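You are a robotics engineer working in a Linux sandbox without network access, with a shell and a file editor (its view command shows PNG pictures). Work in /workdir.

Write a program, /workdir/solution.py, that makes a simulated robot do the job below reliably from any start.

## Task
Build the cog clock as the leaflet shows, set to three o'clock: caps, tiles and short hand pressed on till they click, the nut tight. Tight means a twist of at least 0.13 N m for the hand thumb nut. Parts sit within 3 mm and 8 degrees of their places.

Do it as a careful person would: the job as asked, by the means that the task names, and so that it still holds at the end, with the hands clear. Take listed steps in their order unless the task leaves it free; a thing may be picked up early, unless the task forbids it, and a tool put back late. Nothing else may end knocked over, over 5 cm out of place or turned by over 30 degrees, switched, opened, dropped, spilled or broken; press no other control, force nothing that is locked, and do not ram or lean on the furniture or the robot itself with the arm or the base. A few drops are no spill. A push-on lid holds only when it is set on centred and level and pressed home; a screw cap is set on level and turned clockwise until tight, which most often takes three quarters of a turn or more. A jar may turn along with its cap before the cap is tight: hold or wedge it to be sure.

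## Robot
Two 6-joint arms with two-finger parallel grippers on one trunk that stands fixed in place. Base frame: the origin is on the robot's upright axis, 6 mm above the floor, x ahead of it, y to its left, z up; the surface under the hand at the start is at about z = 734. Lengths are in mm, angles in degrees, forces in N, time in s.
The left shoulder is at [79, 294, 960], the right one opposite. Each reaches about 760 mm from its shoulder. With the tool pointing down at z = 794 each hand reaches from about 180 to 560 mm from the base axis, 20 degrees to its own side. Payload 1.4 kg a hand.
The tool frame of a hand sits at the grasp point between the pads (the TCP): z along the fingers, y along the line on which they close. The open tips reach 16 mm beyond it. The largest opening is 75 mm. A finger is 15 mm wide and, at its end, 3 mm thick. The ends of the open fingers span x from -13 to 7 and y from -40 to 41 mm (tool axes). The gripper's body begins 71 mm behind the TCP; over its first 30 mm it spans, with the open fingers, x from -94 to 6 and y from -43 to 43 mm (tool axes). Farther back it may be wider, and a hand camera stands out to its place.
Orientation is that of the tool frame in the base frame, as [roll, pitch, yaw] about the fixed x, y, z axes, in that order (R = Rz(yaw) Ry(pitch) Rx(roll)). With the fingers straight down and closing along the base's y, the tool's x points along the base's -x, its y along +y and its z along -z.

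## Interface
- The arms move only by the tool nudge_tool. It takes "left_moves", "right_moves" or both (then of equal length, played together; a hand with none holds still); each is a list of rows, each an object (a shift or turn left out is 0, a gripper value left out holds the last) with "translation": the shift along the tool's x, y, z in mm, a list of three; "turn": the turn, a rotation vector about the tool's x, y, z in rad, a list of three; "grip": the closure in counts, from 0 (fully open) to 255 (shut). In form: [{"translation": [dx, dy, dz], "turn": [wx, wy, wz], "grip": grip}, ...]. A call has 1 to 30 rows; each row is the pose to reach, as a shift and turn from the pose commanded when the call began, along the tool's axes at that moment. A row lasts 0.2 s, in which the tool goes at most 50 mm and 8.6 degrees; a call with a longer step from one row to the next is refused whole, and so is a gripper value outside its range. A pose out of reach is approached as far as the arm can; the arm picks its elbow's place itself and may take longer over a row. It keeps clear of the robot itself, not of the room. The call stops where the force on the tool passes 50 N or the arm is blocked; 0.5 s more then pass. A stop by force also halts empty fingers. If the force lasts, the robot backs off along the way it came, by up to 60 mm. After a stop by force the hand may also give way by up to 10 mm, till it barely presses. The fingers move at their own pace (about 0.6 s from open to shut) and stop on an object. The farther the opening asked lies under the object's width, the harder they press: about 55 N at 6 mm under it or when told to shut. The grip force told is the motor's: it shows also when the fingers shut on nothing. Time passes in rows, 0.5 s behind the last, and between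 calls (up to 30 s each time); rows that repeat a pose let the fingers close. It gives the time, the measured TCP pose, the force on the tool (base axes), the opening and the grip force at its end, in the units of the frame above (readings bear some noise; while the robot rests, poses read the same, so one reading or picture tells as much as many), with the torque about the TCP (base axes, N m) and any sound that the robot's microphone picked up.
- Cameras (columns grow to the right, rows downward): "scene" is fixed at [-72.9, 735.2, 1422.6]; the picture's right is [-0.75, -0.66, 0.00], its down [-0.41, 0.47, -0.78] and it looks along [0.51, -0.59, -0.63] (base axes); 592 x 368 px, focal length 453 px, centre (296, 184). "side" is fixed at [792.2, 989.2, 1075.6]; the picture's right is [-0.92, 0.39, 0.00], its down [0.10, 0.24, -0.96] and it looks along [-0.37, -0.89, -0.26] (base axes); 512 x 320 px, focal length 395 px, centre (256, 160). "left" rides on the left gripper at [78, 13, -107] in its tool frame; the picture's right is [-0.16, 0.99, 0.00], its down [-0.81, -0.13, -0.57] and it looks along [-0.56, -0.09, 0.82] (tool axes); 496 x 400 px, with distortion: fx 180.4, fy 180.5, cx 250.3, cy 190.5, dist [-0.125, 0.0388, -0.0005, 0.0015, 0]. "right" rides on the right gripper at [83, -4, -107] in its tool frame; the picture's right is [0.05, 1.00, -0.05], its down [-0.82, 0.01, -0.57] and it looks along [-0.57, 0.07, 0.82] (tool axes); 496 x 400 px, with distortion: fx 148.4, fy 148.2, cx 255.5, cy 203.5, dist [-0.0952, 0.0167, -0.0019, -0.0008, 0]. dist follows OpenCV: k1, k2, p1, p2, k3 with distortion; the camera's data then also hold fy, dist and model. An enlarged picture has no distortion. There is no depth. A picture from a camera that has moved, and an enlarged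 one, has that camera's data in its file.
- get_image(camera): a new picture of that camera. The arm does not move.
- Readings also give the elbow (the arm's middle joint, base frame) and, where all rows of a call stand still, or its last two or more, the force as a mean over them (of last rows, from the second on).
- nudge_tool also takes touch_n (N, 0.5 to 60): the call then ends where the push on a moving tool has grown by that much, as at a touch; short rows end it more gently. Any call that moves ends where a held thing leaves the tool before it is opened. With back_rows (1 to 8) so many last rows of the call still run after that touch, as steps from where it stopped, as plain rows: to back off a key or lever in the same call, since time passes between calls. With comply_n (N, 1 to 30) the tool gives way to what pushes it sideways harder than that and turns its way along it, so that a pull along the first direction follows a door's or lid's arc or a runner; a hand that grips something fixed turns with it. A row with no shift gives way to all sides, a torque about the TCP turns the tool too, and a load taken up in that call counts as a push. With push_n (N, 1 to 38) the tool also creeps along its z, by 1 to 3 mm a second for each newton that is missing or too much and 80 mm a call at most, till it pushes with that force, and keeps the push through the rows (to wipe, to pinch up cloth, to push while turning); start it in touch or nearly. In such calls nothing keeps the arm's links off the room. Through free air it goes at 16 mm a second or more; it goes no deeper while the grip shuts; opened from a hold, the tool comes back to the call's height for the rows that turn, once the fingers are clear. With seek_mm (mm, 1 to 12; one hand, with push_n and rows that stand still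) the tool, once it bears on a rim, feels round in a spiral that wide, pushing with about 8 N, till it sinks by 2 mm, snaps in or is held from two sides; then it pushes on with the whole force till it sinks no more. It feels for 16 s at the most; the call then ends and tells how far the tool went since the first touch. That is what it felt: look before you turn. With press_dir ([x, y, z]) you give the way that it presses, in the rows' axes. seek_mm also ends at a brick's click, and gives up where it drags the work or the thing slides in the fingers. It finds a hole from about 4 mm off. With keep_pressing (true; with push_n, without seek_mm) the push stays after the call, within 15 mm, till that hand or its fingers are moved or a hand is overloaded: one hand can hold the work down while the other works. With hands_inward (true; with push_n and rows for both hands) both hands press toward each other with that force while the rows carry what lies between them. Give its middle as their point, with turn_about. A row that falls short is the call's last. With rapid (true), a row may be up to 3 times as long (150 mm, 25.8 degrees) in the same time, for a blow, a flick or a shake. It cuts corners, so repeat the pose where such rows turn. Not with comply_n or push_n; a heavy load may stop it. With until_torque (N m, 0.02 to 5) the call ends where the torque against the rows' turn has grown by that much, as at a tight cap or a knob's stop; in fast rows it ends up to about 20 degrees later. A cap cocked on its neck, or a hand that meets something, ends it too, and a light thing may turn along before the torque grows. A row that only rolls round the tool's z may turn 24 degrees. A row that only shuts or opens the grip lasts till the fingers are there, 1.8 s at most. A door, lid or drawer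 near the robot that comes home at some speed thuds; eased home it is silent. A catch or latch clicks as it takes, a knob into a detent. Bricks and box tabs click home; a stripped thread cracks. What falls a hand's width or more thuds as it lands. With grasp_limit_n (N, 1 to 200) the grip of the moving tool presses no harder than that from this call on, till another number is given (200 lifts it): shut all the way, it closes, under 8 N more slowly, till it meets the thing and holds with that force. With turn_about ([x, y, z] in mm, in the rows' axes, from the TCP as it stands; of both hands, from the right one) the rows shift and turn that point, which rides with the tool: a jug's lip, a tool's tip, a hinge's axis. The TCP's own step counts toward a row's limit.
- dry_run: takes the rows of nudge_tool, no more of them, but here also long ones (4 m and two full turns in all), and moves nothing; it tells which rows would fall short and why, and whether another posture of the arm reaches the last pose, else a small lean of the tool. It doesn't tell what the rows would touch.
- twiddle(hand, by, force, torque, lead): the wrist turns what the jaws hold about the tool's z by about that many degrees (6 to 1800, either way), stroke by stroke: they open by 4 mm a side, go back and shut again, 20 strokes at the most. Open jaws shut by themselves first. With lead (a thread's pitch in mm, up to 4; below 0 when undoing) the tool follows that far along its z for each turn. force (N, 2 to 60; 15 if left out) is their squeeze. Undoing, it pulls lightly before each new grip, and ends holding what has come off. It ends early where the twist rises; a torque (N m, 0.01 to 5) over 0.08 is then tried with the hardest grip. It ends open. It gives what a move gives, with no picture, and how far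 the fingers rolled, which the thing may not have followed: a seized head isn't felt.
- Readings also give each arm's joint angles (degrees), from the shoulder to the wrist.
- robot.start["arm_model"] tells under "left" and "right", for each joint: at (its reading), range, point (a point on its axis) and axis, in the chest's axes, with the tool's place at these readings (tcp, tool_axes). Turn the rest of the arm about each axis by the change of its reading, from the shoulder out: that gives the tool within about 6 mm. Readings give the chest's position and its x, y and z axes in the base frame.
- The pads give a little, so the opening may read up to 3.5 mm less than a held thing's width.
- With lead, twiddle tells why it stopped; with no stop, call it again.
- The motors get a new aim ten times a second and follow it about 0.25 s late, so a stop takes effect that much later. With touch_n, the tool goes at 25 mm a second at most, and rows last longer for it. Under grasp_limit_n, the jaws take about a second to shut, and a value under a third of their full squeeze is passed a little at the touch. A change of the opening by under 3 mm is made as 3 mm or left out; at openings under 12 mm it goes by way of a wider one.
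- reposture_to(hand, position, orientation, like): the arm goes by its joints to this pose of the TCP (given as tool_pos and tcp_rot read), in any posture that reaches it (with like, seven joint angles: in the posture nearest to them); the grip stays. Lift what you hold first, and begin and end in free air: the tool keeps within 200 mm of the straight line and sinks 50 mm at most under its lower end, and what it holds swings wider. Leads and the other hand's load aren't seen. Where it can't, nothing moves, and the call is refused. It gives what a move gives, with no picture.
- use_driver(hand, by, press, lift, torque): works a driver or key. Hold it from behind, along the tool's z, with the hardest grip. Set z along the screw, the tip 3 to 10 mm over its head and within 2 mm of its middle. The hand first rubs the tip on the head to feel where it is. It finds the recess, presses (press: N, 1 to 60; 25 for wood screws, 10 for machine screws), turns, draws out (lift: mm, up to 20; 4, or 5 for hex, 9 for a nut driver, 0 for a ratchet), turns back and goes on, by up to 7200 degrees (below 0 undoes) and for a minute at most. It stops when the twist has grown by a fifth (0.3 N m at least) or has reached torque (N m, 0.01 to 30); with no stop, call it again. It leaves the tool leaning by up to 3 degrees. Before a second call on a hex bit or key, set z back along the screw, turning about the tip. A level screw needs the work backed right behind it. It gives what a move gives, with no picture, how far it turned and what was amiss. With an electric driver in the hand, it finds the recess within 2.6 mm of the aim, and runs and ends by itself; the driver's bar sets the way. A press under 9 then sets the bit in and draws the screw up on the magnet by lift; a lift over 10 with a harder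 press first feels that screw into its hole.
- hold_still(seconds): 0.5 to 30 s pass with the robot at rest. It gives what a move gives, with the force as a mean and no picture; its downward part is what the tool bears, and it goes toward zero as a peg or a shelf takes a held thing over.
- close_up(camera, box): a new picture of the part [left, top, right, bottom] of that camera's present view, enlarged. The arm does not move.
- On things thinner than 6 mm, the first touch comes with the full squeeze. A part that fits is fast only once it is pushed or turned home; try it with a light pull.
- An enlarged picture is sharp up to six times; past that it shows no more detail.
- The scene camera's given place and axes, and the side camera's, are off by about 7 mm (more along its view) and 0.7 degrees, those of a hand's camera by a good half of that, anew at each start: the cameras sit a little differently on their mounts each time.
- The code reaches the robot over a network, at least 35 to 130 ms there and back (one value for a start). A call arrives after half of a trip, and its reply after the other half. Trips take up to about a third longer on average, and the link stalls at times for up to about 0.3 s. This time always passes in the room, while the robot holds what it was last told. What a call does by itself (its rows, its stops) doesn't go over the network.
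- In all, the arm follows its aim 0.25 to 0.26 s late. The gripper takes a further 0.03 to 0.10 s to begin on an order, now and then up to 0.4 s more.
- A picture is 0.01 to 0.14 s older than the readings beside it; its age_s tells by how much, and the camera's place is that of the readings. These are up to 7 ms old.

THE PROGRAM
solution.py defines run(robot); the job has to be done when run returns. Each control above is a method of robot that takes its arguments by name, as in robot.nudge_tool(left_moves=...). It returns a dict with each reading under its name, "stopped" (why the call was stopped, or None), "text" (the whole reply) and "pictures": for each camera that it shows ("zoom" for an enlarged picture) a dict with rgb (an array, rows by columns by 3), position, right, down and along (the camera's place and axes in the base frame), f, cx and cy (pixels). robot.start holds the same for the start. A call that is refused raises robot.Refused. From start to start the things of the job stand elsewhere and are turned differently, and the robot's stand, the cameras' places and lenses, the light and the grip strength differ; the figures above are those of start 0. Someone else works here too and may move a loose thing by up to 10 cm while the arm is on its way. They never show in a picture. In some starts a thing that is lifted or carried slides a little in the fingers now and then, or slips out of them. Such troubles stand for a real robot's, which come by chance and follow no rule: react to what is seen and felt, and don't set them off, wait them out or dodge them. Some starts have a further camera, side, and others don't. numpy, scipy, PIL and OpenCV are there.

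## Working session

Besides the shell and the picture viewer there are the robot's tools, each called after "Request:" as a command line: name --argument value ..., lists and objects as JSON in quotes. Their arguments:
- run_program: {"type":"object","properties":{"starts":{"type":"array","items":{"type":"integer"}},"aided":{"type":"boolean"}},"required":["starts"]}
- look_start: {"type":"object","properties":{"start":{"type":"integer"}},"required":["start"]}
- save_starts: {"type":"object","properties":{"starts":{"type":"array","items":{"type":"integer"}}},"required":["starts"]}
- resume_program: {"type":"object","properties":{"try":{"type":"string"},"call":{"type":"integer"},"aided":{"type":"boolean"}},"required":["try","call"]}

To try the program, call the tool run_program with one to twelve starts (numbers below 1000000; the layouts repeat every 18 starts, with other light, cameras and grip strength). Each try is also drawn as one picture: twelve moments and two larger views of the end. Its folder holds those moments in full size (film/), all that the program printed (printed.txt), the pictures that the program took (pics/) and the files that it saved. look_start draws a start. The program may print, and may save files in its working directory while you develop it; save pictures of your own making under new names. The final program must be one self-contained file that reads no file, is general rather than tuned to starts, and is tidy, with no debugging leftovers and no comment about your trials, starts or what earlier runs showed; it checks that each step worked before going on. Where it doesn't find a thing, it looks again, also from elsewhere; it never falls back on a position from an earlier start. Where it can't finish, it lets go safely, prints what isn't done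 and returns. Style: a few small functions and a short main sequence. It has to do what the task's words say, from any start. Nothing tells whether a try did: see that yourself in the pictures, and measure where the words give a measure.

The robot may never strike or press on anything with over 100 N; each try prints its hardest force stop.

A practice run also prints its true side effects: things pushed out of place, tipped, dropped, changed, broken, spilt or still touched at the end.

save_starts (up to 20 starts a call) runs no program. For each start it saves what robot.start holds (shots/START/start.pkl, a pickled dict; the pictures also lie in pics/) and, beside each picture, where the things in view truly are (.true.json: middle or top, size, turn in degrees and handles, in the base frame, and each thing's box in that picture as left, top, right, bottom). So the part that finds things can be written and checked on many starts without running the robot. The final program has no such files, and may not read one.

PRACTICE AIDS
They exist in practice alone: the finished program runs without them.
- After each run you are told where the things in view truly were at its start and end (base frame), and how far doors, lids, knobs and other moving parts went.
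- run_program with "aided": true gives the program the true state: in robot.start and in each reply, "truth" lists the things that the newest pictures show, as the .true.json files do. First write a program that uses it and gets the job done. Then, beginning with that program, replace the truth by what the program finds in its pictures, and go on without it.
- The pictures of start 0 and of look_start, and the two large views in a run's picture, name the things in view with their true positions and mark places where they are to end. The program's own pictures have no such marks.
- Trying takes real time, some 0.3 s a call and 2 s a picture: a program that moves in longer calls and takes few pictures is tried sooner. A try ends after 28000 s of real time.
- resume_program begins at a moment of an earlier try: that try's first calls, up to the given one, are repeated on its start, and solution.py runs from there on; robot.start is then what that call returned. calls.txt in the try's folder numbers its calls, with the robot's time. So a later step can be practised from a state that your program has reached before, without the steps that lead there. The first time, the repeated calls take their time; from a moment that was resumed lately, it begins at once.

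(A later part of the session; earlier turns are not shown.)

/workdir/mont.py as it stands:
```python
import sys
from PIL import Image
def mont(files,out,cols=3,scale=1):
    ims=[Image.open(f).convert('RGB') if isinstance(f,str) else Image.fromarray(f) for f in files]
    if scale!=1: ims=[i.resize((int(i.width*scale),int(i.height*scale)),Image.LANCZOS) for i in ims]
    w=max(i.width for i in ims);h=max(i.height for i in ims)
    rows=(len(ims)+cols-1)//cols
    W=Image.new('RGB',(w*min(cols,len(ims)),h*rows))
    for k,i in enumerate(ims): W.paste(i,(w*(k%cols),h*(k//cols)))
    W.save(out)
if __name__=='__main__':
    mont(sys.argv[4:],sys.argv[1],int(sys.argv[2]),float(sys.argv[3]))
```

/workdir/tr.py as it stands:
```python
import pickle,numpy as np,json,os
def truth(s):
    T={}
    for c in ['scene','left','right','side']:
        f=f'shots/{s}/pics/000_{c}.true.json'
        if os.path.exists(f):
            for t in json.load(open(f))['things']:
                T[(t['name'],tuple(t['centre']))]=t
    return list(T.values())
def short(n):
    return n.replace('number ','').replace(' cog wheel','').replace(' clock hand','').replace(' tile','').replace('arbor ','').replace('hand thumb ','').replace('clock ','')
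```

```bash
cd /workdir && cat src/i_calibrate.py src/j_find.py src/k_plan.py
```

```text
# ---------------------------------------------------------------- finding the panel and the arms' errors

def sight_panel(view, guess, turns):
    """The panel at its nominal size, fitted to a picture from a rough guess, or None."""
    for span in (50, 12):
        guess = fit_rim(view, guess, 114, span)
    quality, pose = match(view, NOMINAL_PANEL, [guess @ turn(by * Z) for by in turns], 6, grain=1.5)
    return pose if quality > .35 else None


def darkest_disc(view, height):
    places = np.dstack([*np.mgrid[150:800:5, -400:500:5], np.full((130, 180), height)])
    pixels = view.project(places)
    seen, light = np.float32(sample(view.clear, pixels)), np.log(sample(view.smooth, pixels).mean(2) + 30)
    radius = norm(np.dstack(np.mgrid[-170:171:5, -170:171:5]))
    inside, around = (cv2.filter2D(seen * light, -1, zone) / (cv2.filter2D(seen, -1, zone) + 1)
                      for zone in np.float32([radius < 105, abs(radius - 150) < 15]))
    return places.reshape(-1, 3)[(seen * (places[..., 0] > 330) * (around - inside)).argmax()]


def find_panel(arm):
    """Looks for a dark disc from one place after another."""
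    for spot in np.array([(400, 100), (380, 260), (340, -30), (450, 180)]):
        arm.travel(at((*spot, 970), tool_attitude(arm.linkage.heading(spot), 15)))
        centre = darkest_disc(arm.look(apply(arm.pose, (0, 0, 200)), 300), 777)
        pose = sight_panel(arm.look(centre, 190), at(centre, turn(-90 * Z)), range(-30, 31, 2))
        if pose is not None:
            return level(pose)
    raise Setback("the clock panel is nowhere to be seen")


def spread(arm, poses, count):
    """Some of the poses, as unlike each other in their joint angles as can be."""
    angles = arm.linkage.solve(poses)[0] * [3, 1, 1, 1, 2, .5]
    chosen = [0]
    while len(chosen) < count:
        chosen.append(norm(angles[:, None] - angles[chosen]).min(1).argmax())
    return poses[sorted(chosen, key=lambda index: angles[index, 5])]


def find_fingers(arm):
    """Sets the camera's place on the hand by where it sees the fingertips."""
    view = arm.look(apply(arm.pose, 2 * Z), 48)
    view.pose, view.clear[3:-3, 3:-3] = arm.bracket, 1
    guesses = [shift(depth * arm.bracket[:3, 2]) for depth in range(-12, 13, 3)]
    quality, pose = match(view, fingers_shape(arm.jaws), guesses, 12, doubt=(.3, .3, 6), grain=.5)
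    return quality, inverse(pose) @ arm.bracket


def gather_sightings(arm, bench):
    """Pairs of joint readings and the camera's pose over the panel; the best view of the fingers sets the mount."""
    sightings, mounts = [], []
    poses = np.concatenate([arm.viewpoints(bench.panel[:3, 3], distance)[:50] for distance in (250, 350)])
    for pose in spread(arm, poses, 8):
        arm.travel(pose, jaws=55)
        view = arm.look(bench.panel[:3, 3], 175)
        panel = sight_panel(view, bench.panel, range(-14, 15, 2))
        if len(mounts) < 3:
            mounts.append(find_fingers(arm))
        if panel is not None:
            sightings.append((arm.linkage.angles(view.pose @ inverse(arm.mount)), inverse(panel) @ view.pose))
    if len(sightings) < 4:
        raise Setback(f"the {arm.side} camera does not make out the panel")
    arm.mount = max(mounts, key=lambda hit: hit[0])[1]
    return sightings


def calibrate(arms, bench):
    """Finds the joints' offsets, the cameras' mounts and the panel's pose and size that explain all sightings."""
    bench.set_out(find_panel(arms[0]), 1.)
    sightings = [gather_sightings(arm, bench) for arm in arms]

    def unpack(x):
        panel = shift(x[:3]) @ bench.panel @ turn(x[3] * Z)
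        return panel, .96 + x[4], [(own[:6], turn(own[6:]) @ arm.mount) for arm, own in zip(arms, x[5:].reshape(2, 9))]

    def misfit(x):
        panel, scale, errors = unpack(x)
        rows = [x / np.r_[50, 50, 50, 20, .04, np.tile([1, 1, 1, 3, 3, 3, .4, .4, .4], 2)]]
        for arm, (offsets, mount), pairs in zip(arms, errors, sightings):
            for angles, camera in pairs:
                seen = panel @ at(camera[:3, 3] * scale, camera) @ inverse(mount)
                error = inverse(arm.linkage.forward(angles + offsets)) @ seen
                rows += [error[:3, 3] / .8, turn_of(error) / .25]
        return np.concatenate(rows)

    panel, scale, errors = unpack(least_squares(misfit, np.zeros(23), loss="soft_l1", x_scale="jac").x)
    bench.set_out(panel, scale)
    for arm, (offsets, mount) in zip(arms, errors):
        arm.offsets, arm.mount = offsets, mount



# ---------------------------------------------------------------- finding the parts

SURE = .32  # the least merit of a match that is believed


def attitudes(part, thorough):
    """Ways in which the part may lie; a cog's or a hand's turn about its own axis is found later."""
    spins = SPINS[::9] if part.kind == "tile" else SPINS[:1]
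    if not thorough:
        return spins
    if part.hub:
        return [*spins] + [spin @ turn(by * X) for by in (11, 24) for spin in SPINS[::20]]
    if part.kind == "tile":
        tips = [turn(by * axis) for axis in (X, Y) for by in (-90, -50, -25, 25, 50, 90)] + [turn(180 * X)]
    else:
        tips = [turn(by * X) for by in (30, 60, 90, 135, 180)[:3 if part.kind == "nut" else 5]]
    return [*spins] + [spin @ tip for tip in tips for spin in SPINS[::9]]


def rate(view, part, quality, pose):
    """A match, marked down where the colour is off or the part would not lie flat: (merit, pose, part)."""
    off_colour = max(abs(view.warmth(apply(pose, part.middle)) - part.warmth) - .3, 0)
    return quality - .6 * off_colour - .07 * (tilt(pose) > 6), pose, part


def recognise(view, part, spot, thorough):
    guesses = [at(spot, attitude) @ shift(-part.middle) for attitude in attitudes(part, thorough)]
    if part.hub:
        hubs = [match(view, part.hub, [guess], 30, (1, 1, 6), tries=1 if thorough else 2)[1] for guess in guesses]
        guesses = [view.spin(part.shape, hub) for hub in hubs]
    doubt, tries = ((8, 8, 10), 6) if thorough else ((.7, 8, 10), 1 if part.hub else 3)
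    return rate(view, part, *match(view, part.shape, guesses, 2 if part.hub else 22, doubt, .7, tries))


def identify(view, bench, spot, thorough, expected=()):
    """Takes note of the loose part that lies at a point, unless a better match for it is known elsewhere."""
    loose = sorted((part for part in bench.parts[::-1] if not part.done), key=lambda part: -part.trust)
    loose = {part.name.split(" at ")[0]: part for part in loose}.values()
    eye = view.pose[:3, 3]
    taken = [apply(part.pose, part.middle) - eye for part in bench.parts if part.pose is not None]

    def free(hit):
        ray = unit(apply(hit[1], hit[2].middle) - eye)
        return all(norm(np.cross(ray, place)) > 11 for place in taken)

    def best_of(hits):
        return max(filter(free, hits), key=lambda hit: hit[0] + .12 * bool(hit[2].hub), default=(0, None, None))

    hits = [*expected] + [recognise(view, part, spot, False) for part in loose]
    merit, _, likeliest = best_of(hits)
    hits += [recognise(view, part, spot, True) for part in loose
             if merit < .5 and (thorough and part.pose is None or part is likeliest and merit > .2)]
    merit, pose, part = best_of(hits)
    if merit > SURE and merit + len(expected) > part.trust:
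        part.pose, part.trust = pose, merit + len(expected)


def busy_spots(view, centre, radius):
    """Pixels where edges of many directions meet, unlike wood grain and straight borders; the nearest first."""
    steps = np.arange(-radius, radius)
    places = centre + steps[:, None, None] * X + steps[:, None] * Y
    pixels = view.project(places)
    colour = cv2.GaussianBlur(np.log(sample(view.image, pixels) + 20), (0, 0), 1)
    slopes = np.gradient(colour, axis=0) + 1j * np.gradient(colour, axis=1)
    doubled = (slopes ** 2).sum(2) * cv2.erode(sample(view.clear, pixels), np.ones((9, 9)))
    doubled = np.dstack([doubled.real, doubled.imag]) / (abs(doubled)[..., None] + .1 ** 2)
    business = cv2.GaussianBlur(norm(doubled), (0, 0), 7) - norm(cv2.GaussianBlur(doubled, (0, 0), 7))
    peaks = (business == cv2.dilate(business, np.ones((31, 31)))) & (business > .05) & (norm(places - centre) < radius)
    return pixels[peaks][np.argsort(norm(places[peaks] - centre))]


def find_mat(views, bench):
    """Sets the mat's edges by the lighter border that runs along them."""
    for side, axis in np.ndindex(2, 2):
        outward = np.arange(*((280, 440), (122, 200))[axis])
        local = ((2 * side - 1) * outward[:, None] * (X, Y)[axis]
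                 + np.linspace(-1, 1, 70)[:, None, None] * (130 * Y, 330 * X)[axis])
        points, rise = apply(bench.mat_pose, local), np.zeros(len(outward) - 4)
        for view in views:
            pixels = view.project(points)
            light = np.log(sample(view.smooth, pixels).mean(2) + 10)
            seen = sample(view.clear, pixels).all(1) & (norm(points - view.pose[:3, 3]) < 450).all(1)
            rise += np.clip(light[seen, 4:] - light[seen, :-4], -.15, .15).sum(0)
        first = (rise >= rise.max() / 2).argmax()
        bench.mat[side, axis] = (2 * side - 1) * (outward[first + rise[first:first + 7].argmax()] + 2 + MAT_BORDER)


def scan(arms, centre, wanted, effort):
    """Looks down on a stretch of the bench for the wanted parts; with more effort, from a less usual side."""
    arm = min(arms, key=lambda arm: norm(centre - arm.linkage.points[0]))
    bench, poses = arm.bench, arm.viewpoints(centre, 290)
    if len(poses) == 0:
        return []
    arm.travel(poses[min(25 * (effort // 2), len(poses) - 1)], jaws=0)
    wide = arm.look(centre, 200)
    for pixel in busy_spots(wide, centre + 5 * Z, 160):
        spot, above = (wide.on_level(pixel, pose[2, 3] + 5) for pose in (bench.mat_pose, bench.panel))
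        on_panel = norm(above - bench.panel[:3, 3]) < PANEL_RADIUS
        spot, (x, y) = above if on_panel else spot, abs(bench.local(spot))
        known = [wide.project(apply(part.pose, part.points)) for part in bench.parts
                 if part.pose is not None and not part.done]
        if all(part.pose is not None for part in wanted):
            break
        if on_panel and all(part.last_seen is None for part in wanted):
            continue
        if x < 520 and y < 230 + 20 * effort and all(norm(pixels - pixel).min() > 7 for pixels in known):
            identify(arm.look(spot, 75), bench, spot, effort > 0)
    return [wide]


def stretches(bench):
    """The middles of stretches that cover the bench, in a line from its right to its left."""
    return apply(bench.mat_pose, [(x, y * (-1) ** column * (1 if x else 1.4), 0)
                                  for column, x in enumerate((330, 170, 0, -170, -330)) for y in (-115, 115)])


def survey(arms, bench):
    find_mat([view for centre in stretches(bench) for view in scan(arms, centre, bench.parts, 0)], bench)


def search(arms, part):
    """Looks for a part where it was last seen, and then everywhere."""
    bench, centres = arms[0].bench, list(stretches(arms[0].bench))
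    if part.last_seen is not None:
        near = np.r_[part.last_seen[:2], bench.mat_pose[2, 3]]
        centres = sorted([near] + centres, key=lambda centre: norm(centre - near))
    for effort, centre in itertools.product((1, 2), centres):
        scan(arms, centre, [part], effort)
        if part.pose is not None:
            return
    raise Setback(f"the {part.name} is nowhere to be seen")


# ---------------------------------------------------------------- choosing grips

def tumbled(part):
    return part.pose is not None and tilt(part.pose) > 55


def grips(part, any_way=False):
    """Poses of the tool in the part's frame, by heading and lean, with the fingertips just above its foot."""
    def grip(heading, lean):
        x, sine = np.clip(lean / 8 - 1, -6, 4), np.sin(np.radians(lean))
        if any_way:
            return shift(part.middle) @ tool_attitude(heading, lean) @ shift(1, 0, 1 - FINGERTIP)
        rise = part.collar + max((5 - x) * sine, (-8 - x) * sine)
        return shift(rise * Z) @ tool_attitude(heading, lean) @ shift(-x, 0, -FINGERTIP)

    return np.array([[grip(heading, lean) for lean in (range(-180, 180, 5) if any_way else range(-40, 61, 5))]
                     for heading in range(0, 360, 90 if part.kind == "tile" else 15)])


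def width(part, grip):
    return part.sides[abs(grip[..., :2, 1]).argmax(-1)]


def strain(arm, tools):
    """How awkward each pose of the tool is for the arm; infinite where it cannot be had."""
    angles, margin = arm.linkage.solve(tools.reshape(-1, 4, 4))
    lean = angle(-tools[..., 2, :3].reshape(-1, 3), np.array([.14, 0, 1]))
    cost = (lean / 20) ** 2 + (np.maximum(55 - angles[:, 2], 0) / 16) ** 2 + (angles[:, 5] / 120) ** 2
    return np.where((margin > 2) & (lean < 50), cost + 4 / np.maximum(margin, 1), np.inf).reshape(tools.shape[:-2])


def trouble(arm, part, pose, holds):
    """The strain of each grip with the part at this pose, and the lack of room for it."""
    tools, widths, bench = pose @ holds, width(part, holds), arm.bench
    cost = strain(arm, tools)
    for margin, most in ((1.5, np.inf), (6, 1)):
        relief = bench.relief(margin, part)
        for size in np.unique(widths):
            some = (widths == size) & (cost < np.inf)
            lack = np.maximum(-bench.headroom(relief, hand_points(size + PLAY, arm.mount), tools[some]), 0)
            cost[some] += np.minimum((lack / 3) ** 2, most)
    return cost


def seating_trouble(arm, part, holds):
    cost = 2 * trouble(arm, part, arm.bench.panel @ part.seat, holds)
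    return cost.min(0) if part.round else cost


def resting_lean(holds):
    """The tool's lean for setting the part down, upright or else on its side, and how unwelcome that is."""
    lean = np.degrees(np.arctan2(-holds[..., 2, 0], -holds[..., 2, 2]))
    on_side = abs(lean - 7) > 78
    lean = lean - 90 * np.sign(lean) * on_side
    return np.clip(lean, -33, 47), ((lean - np.clip(lean, -33, 47)) / 12) ** 2 + 14 * on_side


def choose_grip(arms, part, detour):
    """The best arm and grip for the part, and whether it can go to its seat without being set down on the way."""
    holds, plans = grips(part, tumbled(part)), []
    seatings = [np.array(99.) if tumbled(part) else seating_trouble(arm, part, holds) for arm in arms]
    by_stages = min(seating.min() for seating in seatings) + detour + resting_lean(holds)[1]
    points = apply(part.pose, part.points)
    resting = shift(np.clip((arms[0].bench.ground(points) - points[:, 2]).max(), 0, 6) * Z) @ part.pose
    for arm, seating in zip(arms, seatings):
        direct = (seating < by_stages) & (not tumbled(part))
        costs = trouble(arm, part, resting, holds) + np.where(direct, seating, by_stages)
        for missed in part.missed:
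            costs += 8 * np.exp(4 * (((resting @ holds) * missed)[..., :3, :3].sum((-1, -2)) - 3))
        plans.append((costs.min(), arm, holds.reshape(-1, 4, 4)[costs.argmin()], direct.flat[costs.argmin()]))
    cost, *plan = min(plans, key=lambda plan: plan[0])
    if cost == np.inf:
        part.lose(part.pose)
        raise Setback(f"the {part.name} is out of reach")
    return plan


def choose_seat(arm):
    """The held part's pose on the panel; a round one is turned as suits the arm."""
    part, spins = arm.part, SPINS[::3] if arm.part.round else SPINS[:1]
    costs = trouble(arm, part, arm.bench.panel @ part.seat, spins @ inverse(arm.hold))
    return part.seat @ spins[costs.argmin()], costs.min()


def choose_rest(arms, arm):
    """A pose of the tool that sets the held part on the mat where it is easily taken again for its seat."""
    part, bench, holds = arm.part, arm.bench, grips(arm.part)
    carried = apply(arm.hold, part.points[::2])
    points = np.vstack([hand_points(arm.opening + PLAY, arm.mount), carried])
    attitude = tool_attitude(0, resting_lean(inverse(arm.hold))[0])
    above = shift(*-apply(attitude @ arm.hold, part.middle)[:2], -apply(attitude, points)[:, 2].min()) @ attitude
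    spots = apply(bench.mat_pose, [(x, y, 0) for x in range(-320, 321, 20) for y in range(-140, 141, 20)])
    spots = spots[(bench.inset(spots) > 30) & (norm(spots - bench.panel[:3, 3]) > PANEL_RADIUS + 40)]
    places = (np.array([shift(spot) for spot in spots])[:, None] @ SPINS[::10]).reshape(-1, 4, 4)
    onward = []
    for taker in arms:
        seating = np.broadcast_to(seating_trouble(taker, part, holds), holds.shape[:2]).ravel()
        best = seating.argsort(kind="stable")[:24:3] if part.round else seating.argsort()[:6]
        tools = (places @ level(above @ arm.hold))[:, None] @ holds.reshape(-1, 4, 4)[best]
        onward.append((strain(taker, tools) + seating[best]).min(1))
    costs = strain(arm, places @ above) + np.min(onward, 0)
    best = costs.argsort()[:800]
    tools, costs = places[best] @ above, costs[best]
    for margin, weight in ((6, 10), (20, 1)):
        costs += weight * np.clip(-bench.headroom(bench.relief(margin, part), points, tools) - .5, 0, 2)
    return tools[costs.argmin()]
```

```bash
cd /workdir && cat src/l_handle.py; cat dev3.py; cat mk.sh lg.sh ed.py
```

```text
# ---------------------------------------------------------------- taking parts and setting them down

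def squared(part, hold):
    """The part's pose in the hand once the pads have centred it and turned it flush."""
    across = hold[1, :3] * [1, 1, 0]
    if part.kind == "tile":
        across = across * (abs(across) == abs(across).max())
    attitude = swing(hold[:3, :3] @ unit(across), Y) @ hold
    return at(apply(hold, part.middle) * [1, 0, 1], attitude) @ shift(-part.middle)


def alike(part, pose, other):
    """The pose; a round part's is turned about its axis to come nearest to the other."""
    poses = pose @ (SPINS if part.round else SPINS[:1])
    return poses[(poses * other)[:, :3, :3].sum((1, 2)).argmax()]


def check_grasp(arm):
    if arm.part and arm.opening < 1:
        part, arm.part = arm.part, None
        part.lose(arm.pose @ arm.hold)
        raise Setback(f"the {part.name} is not in the fingers")


def sight_held(arm):
    """Measures how the part sits in the fingers, and returns the picture."""
    check_grasp(arm)
    part = arm.part
    view = arm.look(apply(arm.pose @ arm.hold, part.middle), part.radius + 16)
    tool = view.pose @ inverse(arm.mount)
    quality, pose = match(view, part.shape, [tool @ arm.hold], 2, (1, 2, .3), grain=.35, tries=2)
    if quality < .42:
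        pads = (FINGERTIP - 3) * Z
        guesses = [tool @ shift(pads) @ turn(tip * Y) @ shift(-pads) @ arm.hold for tip in range(-42, 43, 7)]
        guesses += [view.spin(part.shape, view.slide(part.hub, guess, 6, .5)[0][1]) for guess in guesses if part.hub]
        slid = match(view, part.shape, guesses, 5, (4, 4, 2), grain=.5, tries=5)
        quality, pose = slid if slid[0] > quality + .1 else (quality, pose)
    if quality < .17:
        raise Setback(f"the {part.name} does not sit right in the fingers")
    arm.hold = inverse(tool) @ pose
    return view


def approach(arms, part, detour):
    """Brings a hand over the part and makes sure of it from close by: (arm, tool pose, whether it suits the seat)."""
    for _ in range(4):
        if part.pose is None:
            search(arms, part)
        arm, grip, direct = choose_grip(arms, part, detour)
        before = part.pose
        arm.travel(shift(24 * Z) @ before @ grip, jaws=width(part, grip) + PLAY)
        part.lose(before)
        view = arm.look(part.last_seen, part.radius + 25)
        expected = rate(view, part, *match(view, part.shape, [before], 18, (2, 4, 8)))
        identify(view, arm.bench, part.last_seen, True, [expected])
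        if part.pose is not None:
            change = inverse(before) @ alike(part, part.pose, before)
            if norm(change[:3, 3]) < 20 and norm(turn_of(change)) < 10:
                return arm, before @ change @ grip, direct
    raise Setback(f"the {part.name} is hard to make out")


def pick(arm, part, goal):
    arm.play(paced([arm.aim, shift(14 * Z) @ goal], 8) + paced([shift(14 * Z) @ goal, shift(-Z) @ goal], 5))
    arm.creep(goal)
    arm.hold = squared(part, inverse(arm.pose) @ part.pose)
    part.lose(part.pose)
    arm.grip(0)
    arm.part = part
    arm.glide(shift(18 * Z) @ arm.aim)
    if arm.opening < 1:
        part.missed.append(goal)
    sight_held(arm)


def let_go(arm):
    if arm.part:
        arm.part.lose(arm.pose @ arm.hold)
    arm.part = None
    arm.grip(min(arm.opening + PLAY, WIDEST))
    arm.glide(shift(22 * Z) @ arm.aim, 8)


def set_down(arms, arm):
    """Puts the held part on the mat, from where it can be taken with a better grip or by the other hand."""
    part, goal = arm.part, choose_rest(arms, arm)
    arm.travel(shift(8 * Z) @ goal)
    arm.glide(shift(-3 * Z) @ goal, 3)
    check_grasp(arm)
    pose = arm.pose @ arm.hold
    let_go(arm)
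    part.pose = level(pose) if tilt(pose) < 35 else None


# ---------------------------------------------------------------- putting parts on the panel

def track_panel(arm, *closer):
    """The panel's pose as this hand sees it now; closer pictures sharpen it."""
    bench, shape = arm.bench, arm.bench.dial()
    views = [arm.look(bench.panel[:3, 3], 150), *closer]
    for view in views if arm.part else []:
        view.cover(apply(arm.pose @ arm.hold, arm.part.points))
    quality, pose = match(views[0], shape, [bench.panel @ turn(by * Z) for by in (-2, 0, 2)], 10, (1.5, 1.5, 4),
                          tries=1)
    if quality < .3:
        rough = bench.panel
        for span in (40, 12):
            rough = fit_rim(views[0], rough, 114 * bench.scale, span)
        guesses = [guess @ turn(by * Z) for guess in (pose, rough) for by in range(-14, 15, 2)]
        quality, pose = match(views[0], shape, guesses, 6, (2, 2, 5))
    if quality < .18 or tilt(pose) > 6:
        raise Setback("the panel is not to be made out")
    pose = fit(views, shape, pose, (1, 1, 3), (4, 2))
    bench.move_panel(at((*pose[:2, 3], bench.panel[2, 3]), level(pose)))
    return pose


def sight_seat(arm, seat):
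    """Where the seat is, and where the held part is from there."""
    panel = track_panel(arm, sight_held(arm))
    place = alike(arm.part, panel @ seat, arm.pose @ arm.hold)
    return place, (inverse(place) @ arm.pose @ arm.hold)[:3, 3]


def thread_on(arm, seat):
    """Works the held part down its pin until it rests, and returns the tool's pose for the part fully home."""
    part, bias, misses = arm.part, np.zeros(2), 0
    rests_at = 5.5 if part.kind == "nut" else 3.6 if part.clicks else 2.5
    arm.travel(arm.bench.panel @ seat @ shift((part.pin + 7) * Z) @ inverse(arm.hold))
    arm.clicked = False
    place, error = sight_seat(arm, seat)
    while misses < 8:
        on_pin = error[2] < part.pin - 1.5 and norm(error[:2]) < 4.5
        height = error[2] if on_pin else part.pin
        aside = bias + polar(min(max(misses - 1, 0), 2.5), 2.4 * misses)[0]
        start, end = (place @ shift(*aside, z) @ inverse(arm.hold) for z in (height + 2, max(height - 7, -1)))
        arm.play(paced([arm.aim, start], 4) + arm.stirred(start, end))
        place, error = sight_seat(arm, seat)
        if part.clicks and arm.clicked or error[2] < rests_at and norm(error[:2]) < 3.5:
            return place @ inverse(arm.hold)
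        if error[2] > height - 2 or norm(error[:2]) > 4.5:
            bias, misses = np.clip(bias - .5 * error[:2], -3, 3), misses + 1
    raise Setback(f"the {part.name} does not go onto its pin")


def press(arm, home, most):
    """Pushes down harder and harder until it clicks or the arm feels the most that it may."""
    for force in (12, 22, *range(30, 80, 5)):
        if arm.clicked or arm.reply["stopped"] or norm(arm.force) > most:
            break
        arm.play([between(arm.aim, arm.loaded(home, force), share) for share in (.35, .7, 1)])
    arm.play([between(arm.aim, home, .5), home])


def press_from_above(arm, part, most):
    """Presses on the part's top with the fingertips; they straddle the spindle where it stands in the way."""
    top = apply(part.pose, 2 * part.middle)
    tools = np.array([shift(top) @ tool_attitude(heading, lean) @ shift(-min(lean / 2, 3), 0, -FINGERTIP)
                      for heading in range(0, 360, 15) for lean in range(0, 35, 5)])
    tool = inverse(arm.bench.panel) @ tools[strain(arm, tools).argmin()]
    arm.travel(arm.bench.panel @ shift(max(part.pin - 4, 8) * Z) @ tool, jaws=12 if part.hub else 0, settle=True)
    home = track_panel(arm) @ tool
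    arm.glide(shift(2 * Z) @ home, 4)
    arm.creep(shift(3 * Z) @ home)
    press(arm, home, most)
    arm.glide(shift(25 * Z) @ home)


def confirm(arm, part, pose):
    """Checks that the part sits squarely on its pin with the fingers off it; returns its height over its seat."""
    place = track_panel(arm) @ part.seat
    pose = at(place[:3, 3], level(pose))
    guesses = [pose @ turn(by * Z) @ turn(droop * Y) for by in (-12, -6, -3, 0, 3, 6, 12)
               for droop in ((0, 5, 10) if part.kind == "hand" else (0,))]
    view = arm.look(apply(pose, part.middle), part.radius + 20)
    quality, pose = match(view, part.shape, guesses, 6, (2, 4, 2), grain=.5, tries=9)
    error = inverse(place) @ pose
    askew = quality > .2 and not part.round and abs(turn_of(error)[2]) > 6
    if askew or not arm.clicked and (quality < .2 or norm(error[:2, 3]) > 4):
        part.lose(pose)
        raise Setback(f"the {part.name} does not sit squarely on its pin")
    return error[2, 3]


def mount(arm, seat):
    part = arm.part
    home = thread_on(arm, seat)
    if part.clicks:
        press(arm, home, 43)
    pose = arm.pose @ arm.hold
    let_go(arm)
    confirm(arm, part, pose)
    part.pose, part.done = arm.bench.panel @ part.seat, True
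    for most in (43, 43, 50, 50):
        if part.clicks and not arm.clicked:
            press_from_above(arm, part, most)
            confirm(arm, part, pose)
    if part.clicks and not arm.clicked:
        print(f"No click was heard from the {part.name}.")


def build_in(arms, part):
    """Fetches the part and puts it on its pin, starting afresh after each setback."""
    for attempt in range(12):
        try:
            for arm in arms:
                check_grasp(arm)
                if arm.part:
                    set_down(arms, arm)
            arm, goal, direct = approach(arms, part, 4 + 2 * attempt)
            pick(arm, part, goal)
            seat, cost = choose_seat(arm)
            if direct and cost < 8 + attempt:
                return mount(arm, seat)
        except Setback as setback:
            print(f"Trying again: {setback}.")
            if part.done:
                part.lose(part.pose)
    raise Setback(f"the {part.name} could not be put on")


# ---------------------------------------------------------------- the nut

PITCH = .7  # mm for each turn
TIGHT = .24  # N m over the arm's own friction: well past the 0.13 asked for, and short of turning the panel


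def nut_grip(panel, nut, heading, lean, rise):
    return at(apply(panel @ nut.seat, rise * Z), swing(Z, panel[:3, 2]) @ tool_attitude(heading, lean)) @ shift(
        -lean / 12, 0, -FINGERTIP)


def choose_stroke(arms, nut):
    """The arm, lean and headings, in clockwise order, for the longest easy stroke about the spindle."""
    plans = []
    for arm, lean, half in itertools.product(arms, range(5, 40, 5), (32, 48, 64)):
        headings = arm.linkage.heading(nut.pose[:3, 3]) + np.arange(half, -half - 1, -8)
        tools = np.array([nut_grip(arm.bench.panel, nut, heading, lean, 5) for heading in headings])
        plans.append((strain(arm, tools).max() + 120 / half, arm, lean, headings))
    return min(plans, key=lambda plan: plan[0])[1:]


def turn_nut(arm, stroke, twists):
    """Makes one stroke, in small steps and bearing on the panel once the twist rises; tells whether it is tight."""
    done, rises = 1, np.subtract(twists, np.median(twists))
    while done < len(stroke) and not arm.reply["stopped"]:
        count, push = (1, 16) if rises[-4:].max() > .09 else (4, 7)
        arm.play([arm.loaded(pose, push) for pose in stroke[done:done + count]])
        twists.append(arm.twist(arm.bench.panel[:3, 3]))
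        done, rises = min(done + count, len(stroke)), np.subtract(twists, np.median(twists))
        if rises[-2:].mean() > TIGHT or np.median(rises[-12:]) > .7 * TIGHT:
            arm.play([stroke[done - 1]])
            return True
    arm.play([arm.aim] + stroke[done - 1::-1], arm.opening + PLAY + 2)
    return False


def screw_down(arms, nut):
    """Screws the nut down stroke by stroke; each stroke also draws the panel back to where it stood."""
    arm, lean, headings = choose_stroke(arms, nut)
    bench, twists, arm.clicked = arm.bench, [.06], False
    arm.travel(nut_grip(bench.panel, nut, headings[0], lean, 22), jaws=nut.sides[0] + PLAY)
    origin = track_panel(arm)
    for turned in np.arange(0, 12 * 360, np.ptp(headings)):
        panel, rise = track_panel(arm), max(6 - PITCH * turned / 360, 2.5)
        back = np.clip((origin - panel)[:3, 3] * [.3, .3, 0], -3, 3)
        stroke = [shift(share * back) @ nut_grip(panel, nut, heading, lean, rise)
                  for share, heading in zip(np.linspace(0, 1, len(headings)), headings)]
        arm.glide(stroke[0], 5)
        arm.creep(stroke[0])
        arm.grip(0)
        if arm.opening < nut.sides[0] / 2:
            let_go(arm)
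            confirm(arm, nut, nut.pose)
        elif turn_nut(arm, stroke, twists):
            let_go(arm)
            if confirm(arm, nut, nut.pose) < 2.5:
                return
            raise Setback("the nut binds before it is down")
    raise Setback("the nut does not come tight")


def tighten(arms, nut):
    for _ in range(3):
        try:
            if not nut.done:
                build_in(arms, nut)
            return screw_down(arms, nut)
        except Setback as setback:
            print(f"Trying again: {setback}.")
    raise Setback("the nut could not be screwed down")


# ---------------------------------------------------------------- the job

def withdraw(arms):
    for arm in sorted(arms, key=lambda arm: arm.parked):
        for _ in range(3):
            try:
                check_grasp(arm)
                if arm.part:
                    set_down(arms, arm)
                arm.park()
            except (Setback, arm.robot.Refused) as setback:
                print(f"While withdrawing: {setback}.")


def run(robot):
    bench = Bench()
    left, right = arms = [Arm(robot, side, bench) for side in ("left", "right")]
    left.partner, right.partner = right, left
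    try:
        calibrate(arms, bench)
        survey(arms, bench)
        for part in bench.parts:
            build_in(arms, part)
        tighten(arms, bench.parts[-1])
    except (Setback, robot.Refused) as setback:
        missing = [part.name for part in bench.parts if not part.done]
        print(f"Not done: {setback}. The nut is not tight; still to be put on: {', '.join(missing) or 'nothing'}.")
    withdraw(arms)

# ---- development harness (not part of the final file): logs to log.txt, pictures to D.pkl (stream), states to S.pkl
import pickle,time,traceback,os,builtins,sys,functools
cv2.setNumThreads(1)
np.set_printoptions(suppress=True,linewidth=170,precision=1)
START=int(os.getcwd().split('start')[-1]); _LOGF=open('log.txt','w',buffering=1); _DF=open('D.pkl','wb'); _SF=open('S.pkl','wb')
T0=time.time(); G=dict(n=0,t=0,pic=-1,rt=0.,arms=[],q=0)
def print(*a): builtins.print('%4.0f c%d p%d'%(G['t'],G['n'],G['pic']),*a,file=_LOGF)
def pv(T): return np.r_[T[:3,3],turn_of(T)]
def extra(t): return ' | '.join(l for l in t.split('\n') if l and not l.startswith(('left_','right_','chest','time','left joints','right joints','stops so far')) and 'joints allow' not in l)
class Counting:
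    def __init__(s,r): s._r=r; s.start=r.start; s.Refused=r.Refused
    def __getattr__(s,n):
        f=getattr(s._r,n)
        def g(**k):
            t=time.time()
            if t-T0>M.get('LIMIT',3600): raise TimeoutError
            try: r=f(**k)
            finally: G['n']+=1; G['rt']+=time.time()-t
            G['t']=r.get('time') or G['t']; e=extra(r['text'])
            if e and (n!='close_up' or 'heard' in e): print('   !',n,e[:200])
            return r
        return g
def wrap(owner,name):
    def deco(after):
        f=owner[name] if isinstance(owner,dict) else getattr(owner,name)
        def g(*a,**k): return after(f,*a,**k)
        owner.__setitem__(name,g) if isinstance(owner,dict) else setattr(owner,name,g)
    return deco
M=globals()
@wrap(Arm,'__init__')
def _(f,s,*a): f(s,*a); G['arms'].append(s)
@wrap(Arm,'look')
def _(f,s,centre,radius):
    v=f(s,centre,radius); G['pic']+=1
    pickle.dump(dict(tag=sys._getframe(2).f_code.co_name,side=s.side,rgb=v.image.astype(np.uint8),f=v.focal,cx=v.centre[0]+.5,cy=v.centre[1]+.5,pose=v.pose,clear=np.packbits(v.clear),centre=np.array(centre),radius=radius,t=G['t'],tool=s.pose,opening=s.opening,hold=s.hold,part=s.part and s.part.name,panel=s.bench.panel,scale=s.bench.scale,n=G['n'],done=[p.done for p in s.bench.parts]),_DF); _DF.flush()
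    return v
@wrap(M,'match')
def _(f,*a,**k): r=f(*a,**k); G['q']=r[0]; G['P']=r[1]; G.setdefault('qs',[]).append(r); return r
def snap(tag):
    arms=G['arms']; b=arms[0].bench
    pickle.dump(dict(tag=tag,n=G['n'],pic=G['pic'],bench={k:v for k,v in vars(b).items() if k not in('parts','shape')},arms=[{**{k:v for k,v in vars(a).items() if k in('offsets','mount','bracket','order','jaws','order_known','parked','hold','clicked')},'part':a.part and b.parts.index(a.part)} for a in arms],parts=[(p.pose,p.trust,p.last_seen,p.done) for p in b.parts]),_SF); _SF.flush()
def where(p): b=G['arms'][0].bench; return '%s z%+.1f tilt %.0f'%(p.pose[:2,3].round(),apply(p.pose,p.points)[:,2].min()-b.mat_pose[2,3],tilt(p.pose))
@wrap(M,'calibrate')
def _(f,arms,b): f(arms,b); print('calibrated',pv(b.panel),'%.3f'%b.scale,*[a.offsets for a in arms]); snap('survey')
@wrap(M,'survey')
def _(f,arms,b): f(arms,b); print('surveyed',b.mat.ravel(),'missing',[p.name for p in b.parts if p.pose is None])
@wrap(M,'search')
def _(f,arms,p): print(' search',p.name,p.last_seen); f(arms,p)
@wrap(M,'rate')
def _(f,*a): r=f(*a); G.setdefault('hits',[]).append(r); return r
@wrap(M,'identify')
def _(f,v,b,spot,*a,**k):
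    old=[p.pose for p in b.parts]; f(v,b,spot,*a,**k); G['qs']=[]
    top=' '.join('%s %.2f'%(h[2].name,h[0]) for h in sorted(G['hits'],key=lambda h:-h[0])[:2])
    new=[p for p,o in zip(b.parts,old) if p.pose is not o]
    print('  id' if new else '  no',*[p.name+' '+where(p) for p in new] or [spot.round()],'(',top,')'); G['hits']=[]
@wrap(M,'build_in')
def _(f,arms,p): p.done or (snap(p.name),print('PART',p.name)); return f(arms,p)
@wrap(M,'choose_grip')
def _(f,arms,p,d):
    a,g,direct=r=f(arms,p,d); T=p.pose@g; print(' plan',a.side,'lean %.0f/%.0f j4 %.0f'%(180-tilt(g),180-tilt(T),a.linkage.angles(T)[2]),'direct' if direct else 'STAGED','cost %.1f'%trouble(a,p,p.pose,g[None])[0]); return r
@wrap(Arm,'creep')
def _(f,s,P):
    e=lambda:apply(s.pose,16*Z)-apply(P,16*Z); e0=e(); n=G['n']; f(s,P); 'p0' in G or print('  creep',e0,G['n']-n,e(),'F',s.force)
@wrap(M,'sight_held')
def _(f,a):
    h=a.hold; G['qs']=[]
    try: return f(a)
    finally:
        d=np.r_[a.hold[:3,3]-h[:3,3],turn_of(a.hold@inverse(h))]; G['qh']=G['q']
        if sys._getframe(2).f_code.co_name=='pick' or abs(d).max()>1.5 or G['q']<.3: print('  held',*['%.2f'%q for q,_ in G['qs']],'open',a.opening,d)
@wrap(M,'track_panel')
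def _(f,a,*v):
    old=a.bench.panel
    try: G['pan']=f(a,*v); return G['pan']
    finally:
        d=pv(inverse(old)@a.bench.panel)[[0,1,5]]
        if G['q']<.28 or abs(d).max()>4: print('  panel %.2f'%G['q'],d)
@wrap(M,'sight_seat')
def _(f,a,seat): r=f(a,seat); print('  seat %.2f %.2f'%(G['qh'],G['q']),pv(inverse(r[0])@a.pose@a.hold),'F',a.force); return r
@wrap(M,'choose_seat')
def _(f,a): r=f(a); print('  seatcost %.1f j4 %.0f'%(r[1],a.linkage.angles(a.bench.panel@r[0]@inverse(a.hold))[2])); return r
@wrap(M,'set_down')
def _(f,arms,a): p=a.part; f(arms,a); print(' set down',p.name,p.last_seen)
@wrap(M,'press')
def _(f,a,h,m): G['F']=[]; f(a,h,m); print('  press',G.pop('F')[:-1],'clicked' if a.clicked else 'NO CLICK')
@wrap(M,'confirm')
def _(f,a,p,P):
    G['qs']=[]
    try: return f(a,p,P)
    finally: q,P=G['qs'][-1]; e=inverse(G['pan']@p.seat)@P; print('  confirm %.2f'%q,e[:3,3],'tilt %.0f'%tilt(e),'' if p.round else 'yaw %.1f'%turn_of(e)[2])
@wrap(M,'tighten')
def _(f,arms,p): snap('tighten'); G['p0']=arms[0].bench.panel; f(arms,p); t=100*np.array(G['tw']); print('TIGHT',len(t),'base %.0f sd %.1f'%(np.median(t),t[:50].std()),*np.round(t[-12:]-np.median(t)).astype(int),'panel',pv(inverse(G['p0'])@arms[0].bench.panel)[[0,1,5]])
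@wrap(M,'turn_nut')
def _(f,a,s,tw):
    G['tw']=tw; n=len(tw); r=f(a,s,tw); print('  stroke',np.round(100*np.array(tw[n:])),pv(inverse(G['p0'])@a.bench.panel)[[0,1,5]]); return r
@wrap(Arm,'play')
def _(f,s,poses,*a,**k):
    f(s,poses,*a,**k)
    if 'F' in G: G['F'].append(round(norm(s.force)))
_run=run
def run(robot):
    t=time.time()
    try: (M.get('main') or _run)(Counting(robot))
    except Exception: print(traceback.format_exc()[-1200:])
    b=G['arms'][0].bench; snap('end')
    print('END real %.0f s, in calls %.0f, cpu %.0f'%(time.time()-t,G['rt'],time.process_time()),'rss',__import__('resource').getrusage(0).ru_maxrss//1000,'panel moved',pv(inverse(b.mat_pose)@b.panel)[[0,1,5]])
def stream(path):
    with open(path,'rb') as f:
        while f.peek(1): yield pickle.load(f)
def restore(robot,run,tag):
    S=[s for s in stream(f'/workdir/runs/{run:03d}_start{START}/S.pkl') if s['tag']==tag][0]; now=robot.start; robot.start=pickle.load(open(f'/workdir/shots/{START}/start.pkl','rb'))
    b=Bench(); arms=[Arm(robot,s,b) for s in ('left','right')]; arms[0].partner,arms[1].partner=arms[::-1]
    b.set_out(S['bench']['panel'],S['bench']['scale']); vars(b).update(S['bench'])
    for a,x in zip(arms,S['arms']): a.note(now); vars(a).update(x); a.part=None if x['part'] is None else b.parts[x['part']]
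    for p,x in zip(b.parts,S['parts']): p.pose,p.trust,p.last_seen,p.done=x
    G['n']=S['n']; return arms,b
#!/bin/bash
cd /workdir; cat src/*.py dev3.py "$@" > solution.py
python - <<'P'
import ast,builtins,symtable,glob
src=''.join(open(f).read() for f in sorted(glob.glob('/workdir/src/*.py'))); ast.parse(open('/workdir/solution.py').read())
top=symtable.symtable(src,'s','exec'); known={s.get_name() for s in top.get_symbols() if s.is_assigned() or s.is_imported()}|set(dir(builtins))
def walk(t):
    for s in t.get_symbols():
        if s.is_global() and s.get_name() not in known: print('UNDEFINED',s.get_name(),'in',t.get_name())
        if t.get_type()=='function' and s.is_local() and not s.is_referenced() and s.get_name() not in('_','self','.0') and src.count(s.get_name())<2: print('unused',s.get_name(),t.get_name())
    for c in t.get_children(): walk(c)
walk(top)
for i,l in enumerate(src.split('\n')):
    if len(l)>120: print('LONG',i+1,l[:60])
print(src.count('\n'),'lines')
P
#!/bin/bash
# lg.sh run : anomalies only
for d in /workdir/runs/$(printf %03d $1)_start*; do echo "== ${d##*_}"; grep -E "Trying|Not done|No click|NO CLICK|search|TIGHT|END|Error|withdraw|missing|   ! " $d/log.txt | grep -v "heard: snap$" | cut -c1-${2:-170}; done
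def sub(f,a,b,n=1):
    p='/workdir/'+(f if '.' in f else __import__('glob').glob('/workdir/src/%s_*.py'%f)[0][9:]); s=open(p).read()
    assert s.count(a)==n,(f,a,s.count(a)); open(p,'w').write(s.replace(a,b))
def redef(f,name,text):
    import re,glob
    p=glob.glob('/workdir/src/%s_*.py'%f)[0]; s=open(p).read()
    m=re.search(r'^( *)def %s\(.*\n(?:\1 .*\n|\n(?=\n*\1 ))*'%name,s,re.M); assert m,name
    open(p,'w').write(s[:m.start()]+text.lstrip('\n')+s[m.end():])
```

```bash
cd /workdir && cat lib.py sh.py sh2.py; ./lg.sh 20 150 | head -120
```

```text
import glob
for _f in sorted(glob.glob('/workdir/src/*.py')): exec(compile(open(_f).read(),_f,'exec'))
import pickle
from mont import mont
from tr import truth,short
np.set_printoptions(suppress=True,linewidth=170,precision=2)
def draw(v,items,k=1,text=''):
    im=cv2.resize(v.image.astype(np.uint8),None,fx=k,fy=k,interpolation=cv2.INTER_CUBIC)
    m=cv2.resize(v.clear,None,fx=k,fy=k,interpolation=cv2.INTER_NEAREST); im[(m>0)&(cv2.erode(m,np.ones((3,3)))==0)]=(255,0,255)
    for sh,T in items:
        for u in (v.edges(sh,T)[1]+.5)*k: im[int(u[1]):int(u[1])+1+(k>1),int(u[0]):int(u[0])+1+(k>1)]=(0,255,0)
    cv2.putText(im,text,(4,16),0,.5,(255,255,0),1,cv2.LINE_AA)
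    return im
def view_of(d):
    v=View(d,d['pose']); v.clear=np.unpackbits(d['clear'])[:v.clear.size].reshape(v.clear.shape); return v
def pv(T): return np.r_[T[:3,3],turn_of(T)]
def load(n,s='*'): return pickle.load(open(glob.glob(f'/workdir/runs/{n:03d}_start{s}/D.pkl')[0],'rb'))
def refit(obs,par,keys,reaches=(8,6,6,4,4,3,3,3,2,2,2)):
    """obs: list of [view, maker(par)->Shape, pose]; fits par[keys] and all poses"""
    for reach in reaches:
        m=len(keys); n=m+6*len(obs); H=np.diag([1.]*m+[.05]*(n-m)); b=np.zeros(n); st=[]
        for g,(v,mk,P) in enumerate(obs):
            sh=mk(par); off,w,sl=v.offsets(sh,P,reach); pts=v.edges(sh,P)[0]
            idx=norm(apply(P,sh.edges[:,:3])[None]-pts[:,None]).argmin(1); J=np.zeros((len(pts),n))
            for j,k in enumerate(keys):
                e2=mk({**par,k:par[k]+1e-5}).edges
                if len(e2)==len(sh.edges): J[:,j]=((e2-sh.edges)[idx,:3]@P[:3,:3].T*sl[:,3:]).sum(1)/1e-5
            J[:,m+6*g:][:,:6]=sl; H+=J.T@(J*w[:,None]); b+=J.T@(w*off); st.append(np.median(abs(off)))
        x=np.linalg.solve(H,b)
        for j,k in enumerate(keys): par[k]+=x[j]
        for g,o in enumerate(obs): y=x[m+6*g:]; o[2]=at(o[2][:3,3]+y[3:6],turn(y[:3])@o[2])
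    print({k:round(float(v),2) for k,v in par.items()},np.array(st)); return par
def stream(path):
    with open(path,'rb') as f:
        while f.peek(1):
            try: yield pickle.load(f)
            except Exception: return
def pics(n,s,I):
    got={}
    for i,d in enumerate(stream(f'/workdir/runs/{n:03d}_start{s}/D.pkl')):
        if i in I: got[i]=d
        if i>=max(I): break
    return [got[i] for i in I]
def crop(v,items,c,ppm=10,size=300,text=''):
    u0=v.project(c); k=v.depth(c)/v.focal*ppm
    A=np.c_[np.eye(2)*k,size/2-u0*k]; im=cv2.warpAffine((255*(v.image/255)**.7).astype(np.uint8),A,(size,size),flags=cv2.INTER_CUBIC)
    for (sh,P),col in zip(items,((0,255,0),(255,0,0),(0,255,255))):
        for u in v.edges(sh,P)[1]*k+A[:,2]: cv2.circle(im,tuple(map(int,u+.5)),int(ppm>5),col,-1)
    cv2.putText(im,text,(4,16),0,.5,(255,255,0),1,cv2.LINE_AA); return im
from lib import *
import sys
I=[int(a) for a in sys.argv[3:]]
mont([draw(view_of(d),[],text=f"{i} {d['tag']} t{d['t']:.0f}") for i,d in zip(I,pics(int(sys.argv[1]),sys.argv[2],I))],'v/a.png',4,.7 if len(I)>2 else 1)
# sh2.py run start:i,i start:i ...
from lib import *
import sys
ims=[]
for a in sys.argv[2:]:
    st,I=a.split(':'); I=[int(i) for i in I.split(',')]
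    ims+=[draw(view_of(d),[],text=f"s{st} {i} {d['tag']} t{d['t']:.0f}") for i,d in zip(I,pics(int(sys.argv[1]),st,I))]
mont(ims,'v/a.png',4,.7 if len(ims)>2 else 1)
== start0
 149 c103 p66 surveyed [-380. -154.  378.  146.] missing []
 372 c277 p145  search cap at 8 [373.1 -33.6 745.1]
 421 c309 p154   press [11, 16, 24, 25, 25, 27, 30, 31, 33, 38, 42, 46] NO CLICK
 988 c748 p265 TIGHT 72 base 6 sd 2.0 -3 2 1 0 0 5 0 0 0 16 30 28 panel [-5.2 -1.8 -0.2]
 992 c749 p265 END real 1707 s, in calls 1568, cpu 97 rss 191 panel moved [-3.6 -3.  -0.6]
== start1
 159 c109 p72 surveyed [-378. -161.  379.  149.] missing []
 170 c118 p74 Trying again: the teal cog does not sit right in the fingers.
 576 c415 p188   press [14, 17, 26, 25, 24, 27, 29, 27, 29, 32, 36, 41] NO CLICK
 578 c419 p190 Trying again: the tile VI does not sit squarely on its pin.
 578 c419 p190  search tile VI [402.7 155.1 778.6]
 999 c740 p273 TIGHT 64 base 5 sd 2.6 -4 -4 -4 0 2 1 8 3 36 -1 20 34 panel [ -7.4  -1.  -10.2]
1003 c741 p273 END real 1845 s, in calls 1702, cpu 99 rss 190 panel moved [ -5.7  -1.6 -10.7]
== start11
 136 c99 p64 surveyed [-357. -159.  358.  147.] missing []
 280 c217 p119  search gold cog [421.9 474.7 743.1]
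 290 c222 p122  search gold cog [424.5 474.5 743.2]
 298 c227 p125  search gold cog [423.7 474.3 742.8]
 307 c232 p128 Trying again: the gold cog is hard to make out.
 307 c232 p128  search gold cog [424.3 474.6 743.3]
 316 c237 p131  search gold cog [423.6 474.2 743.3]
 325 c242 p134  search gold cog [423.7 474.4 743.2]
 334 c247 p137  search gold cog [424.5 474.6 743.6]
 342 c252 p140 Trying again: the gold cog is hard to make out.
 342 c252 p140  search gold cog [423.3 474.7 743.5]
 351 c257 p143  search gold cog [424.1 474.7 743.1]
 360 c262 p146  search gold cog [423.8 474.4 743.1]
 369 c267 p149  search gold cog [424.1 474.6 743.1]
 378 c272 p152 Trying again: the gold cog is hard to make out.
 378 c272 p152  search gold cog [423.7 474.4 743.3]
 387 c277 p155  search gold cog [423.5 474.2 743.3]
 396 c282 p158  search gold cog [423.3 474.7 743. ]
 404 c287 p161  search gold cog [424.1 474.3 742.7]
 414 c292 p164 Trying again: the gold cog is hard to make out.
 414 c292 p164  search gold cog [424.3 474.5 743.2]
 423 c297 p167  search gold cog [423.2 474.3 743.1]
 432 c302 p170  search gold cog [423.3 474.7 743.3]
 440 c307 p173  search gold cog [423.6 474.5 743.3]
 449 c312 p176 Trying again: the gold cog is hard to make out.
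 449 c312 p176  search gold cog [423.9 474.3 743.2]
 458 c317 p179  search gold cog [424.  474.5 742.9]
 467 c322 p182  search gold cog [423.1 474.7 743.3]
 476 c327 p185  search gold cog [423.9 474.4 743.1]
 485 c332 p188 Trying again: the gold cog is hard to make out.
 485 c332 p188  search gold cog [424.3 474.3 743.9]
 493 c337 p191  search gold cog [423.6 474.5 743.5]
 502 c342 p194  search gold cog [423.4 474.3 743. ]
 511 c347 p197  search gold cog [423.7 474.6 743. ]
 520 c352 p200 Trying again: the gold cog is hard to make out.
 520 c352 p200  search gold cog [423.9 475.  743.4]
 529 c357 p203  search gold cog [424.2 474.4 742.6]
 538 c362 p206  search gold cog [424.  474.2 742.7]
 546 c367 p209  search gold cog [423.7 474.5 743.2]
 556 c372 p212 Trying again: the gold cog is hard to make out.
 556 c372 p212  search gold cog [423.4 474.4 743. ]
 565 c377 p215  search gold cog [424.  474.3 743.3]
 573 c382 p218  search gold cog [424.1 474.2 742.9]
 582 c387 p221  search gold cog [423.8 474.5 743.3]
 591 c392 p224 Trying again: the gold cog is hard to make out.
 591 c392 p224  search gold cog [424.2 474.4 743.2]
 600 c397 p227  search gold cog [423.9 474.4 743.2]
 609 c402 p230  search gold cog [424.  474.4 743.2]
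 618 c407 p233  search gold cog [423.9 474.8 743.3]
 627 c412 p236 Trying again: the gold cog is hard to make out.
 627 c412 p236  search gold cog [423.7 474.2 743.3]
 636 c417 p239  search gold cog [423.4 474.3 742.7]
 645 c422 p242  search gold cog [423.8 474.6 743.6]
 654 c427 p245  search gold cog [423.6 474.3 743. ]
 662 c432 p248 Trying again: the gold cog is hard to make out.
 662 c432 p248  search gold cog [423.5 474.6 743. ]
 671 c437 p251  search gold cog [423.3 474.1 742.8]
 680 c442 p254  search gold cog [423.7 474.8 743.5]
 689 c447 p257  search gold cog [423.  474.5 743.5]
 698 c452 p260 Trying again: the gold cog is hard to make out.
 698 c452 p260 Not done: the gold cog could not be put on. The nut is not tight; still to be put on: gold cog, cap at 4, cap at 8, cap at 12, tile IX,
 702 c453 p260 END real 851 s, in calls 643, cpu 163 rss 191 panel moved [-0.2 -6.7 -0.3]
== start14
 145 c106 p71 surveyed [-378. -162.  377.  143.] missing []
 304 c230 p128  search gold cog [634.6 417.7 771.2]
 648 c471 p209 Trying again: the tile XII does not sit right in the fingers.
 659 c477 p210  search tile XII [475.9 -18.3 789.4]
 680 c484 p213  search tile XII [480.5 -16.1 792.3]
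 701 c491 p216  search tile XII [480.8 -16.2 793. ]
 721 c498 p219 Trying again: the tile XII is hard to make out.
 721 c498 p219  search tile XII [480.6 -16.5 792.1]
 742 c505 p222  search tile XII [480.3 -15.9 791.8]
 763 c512 p225  search tile XII [480.6 -16.5 792.3]
 784 c519 p228  search tile XII [480.4 -16.6 792.1]
 804 c526 p231 Trying again: the tile XII is hard to make out.
 804 c526 p231  search tile XII [480.9 -16.7 792.2]
 824 c533 p234  search tile XII [480.1 -16.3 792.4]
 845 c540 p237  search tile XII [480.1 -15.9 792.3]
 866 c547 p240  search tile XII [480.2 -15.1 793.1]
 886 c554 p243 Trying again: the tile XII is hard to make out.
 886 c554 p243  search tile XII [480.5 -16.4 792.2]
 907 c561 p246  search tile XII [480.4 -16.1 793.1]
 928 c568 p249  search tile XII [480.3 -15.5 793.5]
 949 c575 p252  search tile XII [480.  -15.7 792.8]
 969 c582 p255 Trying again: the tile XII is hard to make out.
 969 c582 p255  search tile XII [480.4 -16.7 792.4]
 990 c589 p258  search tile XII [480.5 -16.6 793.3]
1011 c596 p261  search tile XII [480.3 -16.  792.2]
1031 c603 p264  search tile XII [480.4 -16.5 792.1]
1052 c610 p267 Trying again: the tile XII is hard to make out.
1052 c610 p267  search tile XII [480.6 -16.7 792. ]
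1073 c617 p270  search tile XII [480.2 -16.5 792.4]
1094 c624 p273  search tile XII [480.4 -16.6 792.4]
1114 c631 p276  search tile XII [479.9 -15.7 791.9]
1135 c638 p279 Trying again: the tile XII is hard to make out.
1135 c638 p279  search tile XII [480.5 -16.8 792.4]
1155 c645 p282  search tile XII [480.6 -16.5 791.8]
1176 c652 p285  search tile XII [480.2 -16.  791.9]
1197 c659 p288  search tile XII [480.3 -16.2 792.2]
1218 c666 p291 Trying again: the tile XII is hard to make out.
1218 c666 p291  search tile XII [480.3 -16.3 792.2]
1239 c673 p294  search tile XII [480.1 -15.7 792.3]
1260 c680 p297  search tile XII [479.9 -15.9 793.1]
1280 c687 p300  search tile XII [479.9 -16.  792.1]
1300 c694 p303 Trying again: the tile XII is hard to make out.
```

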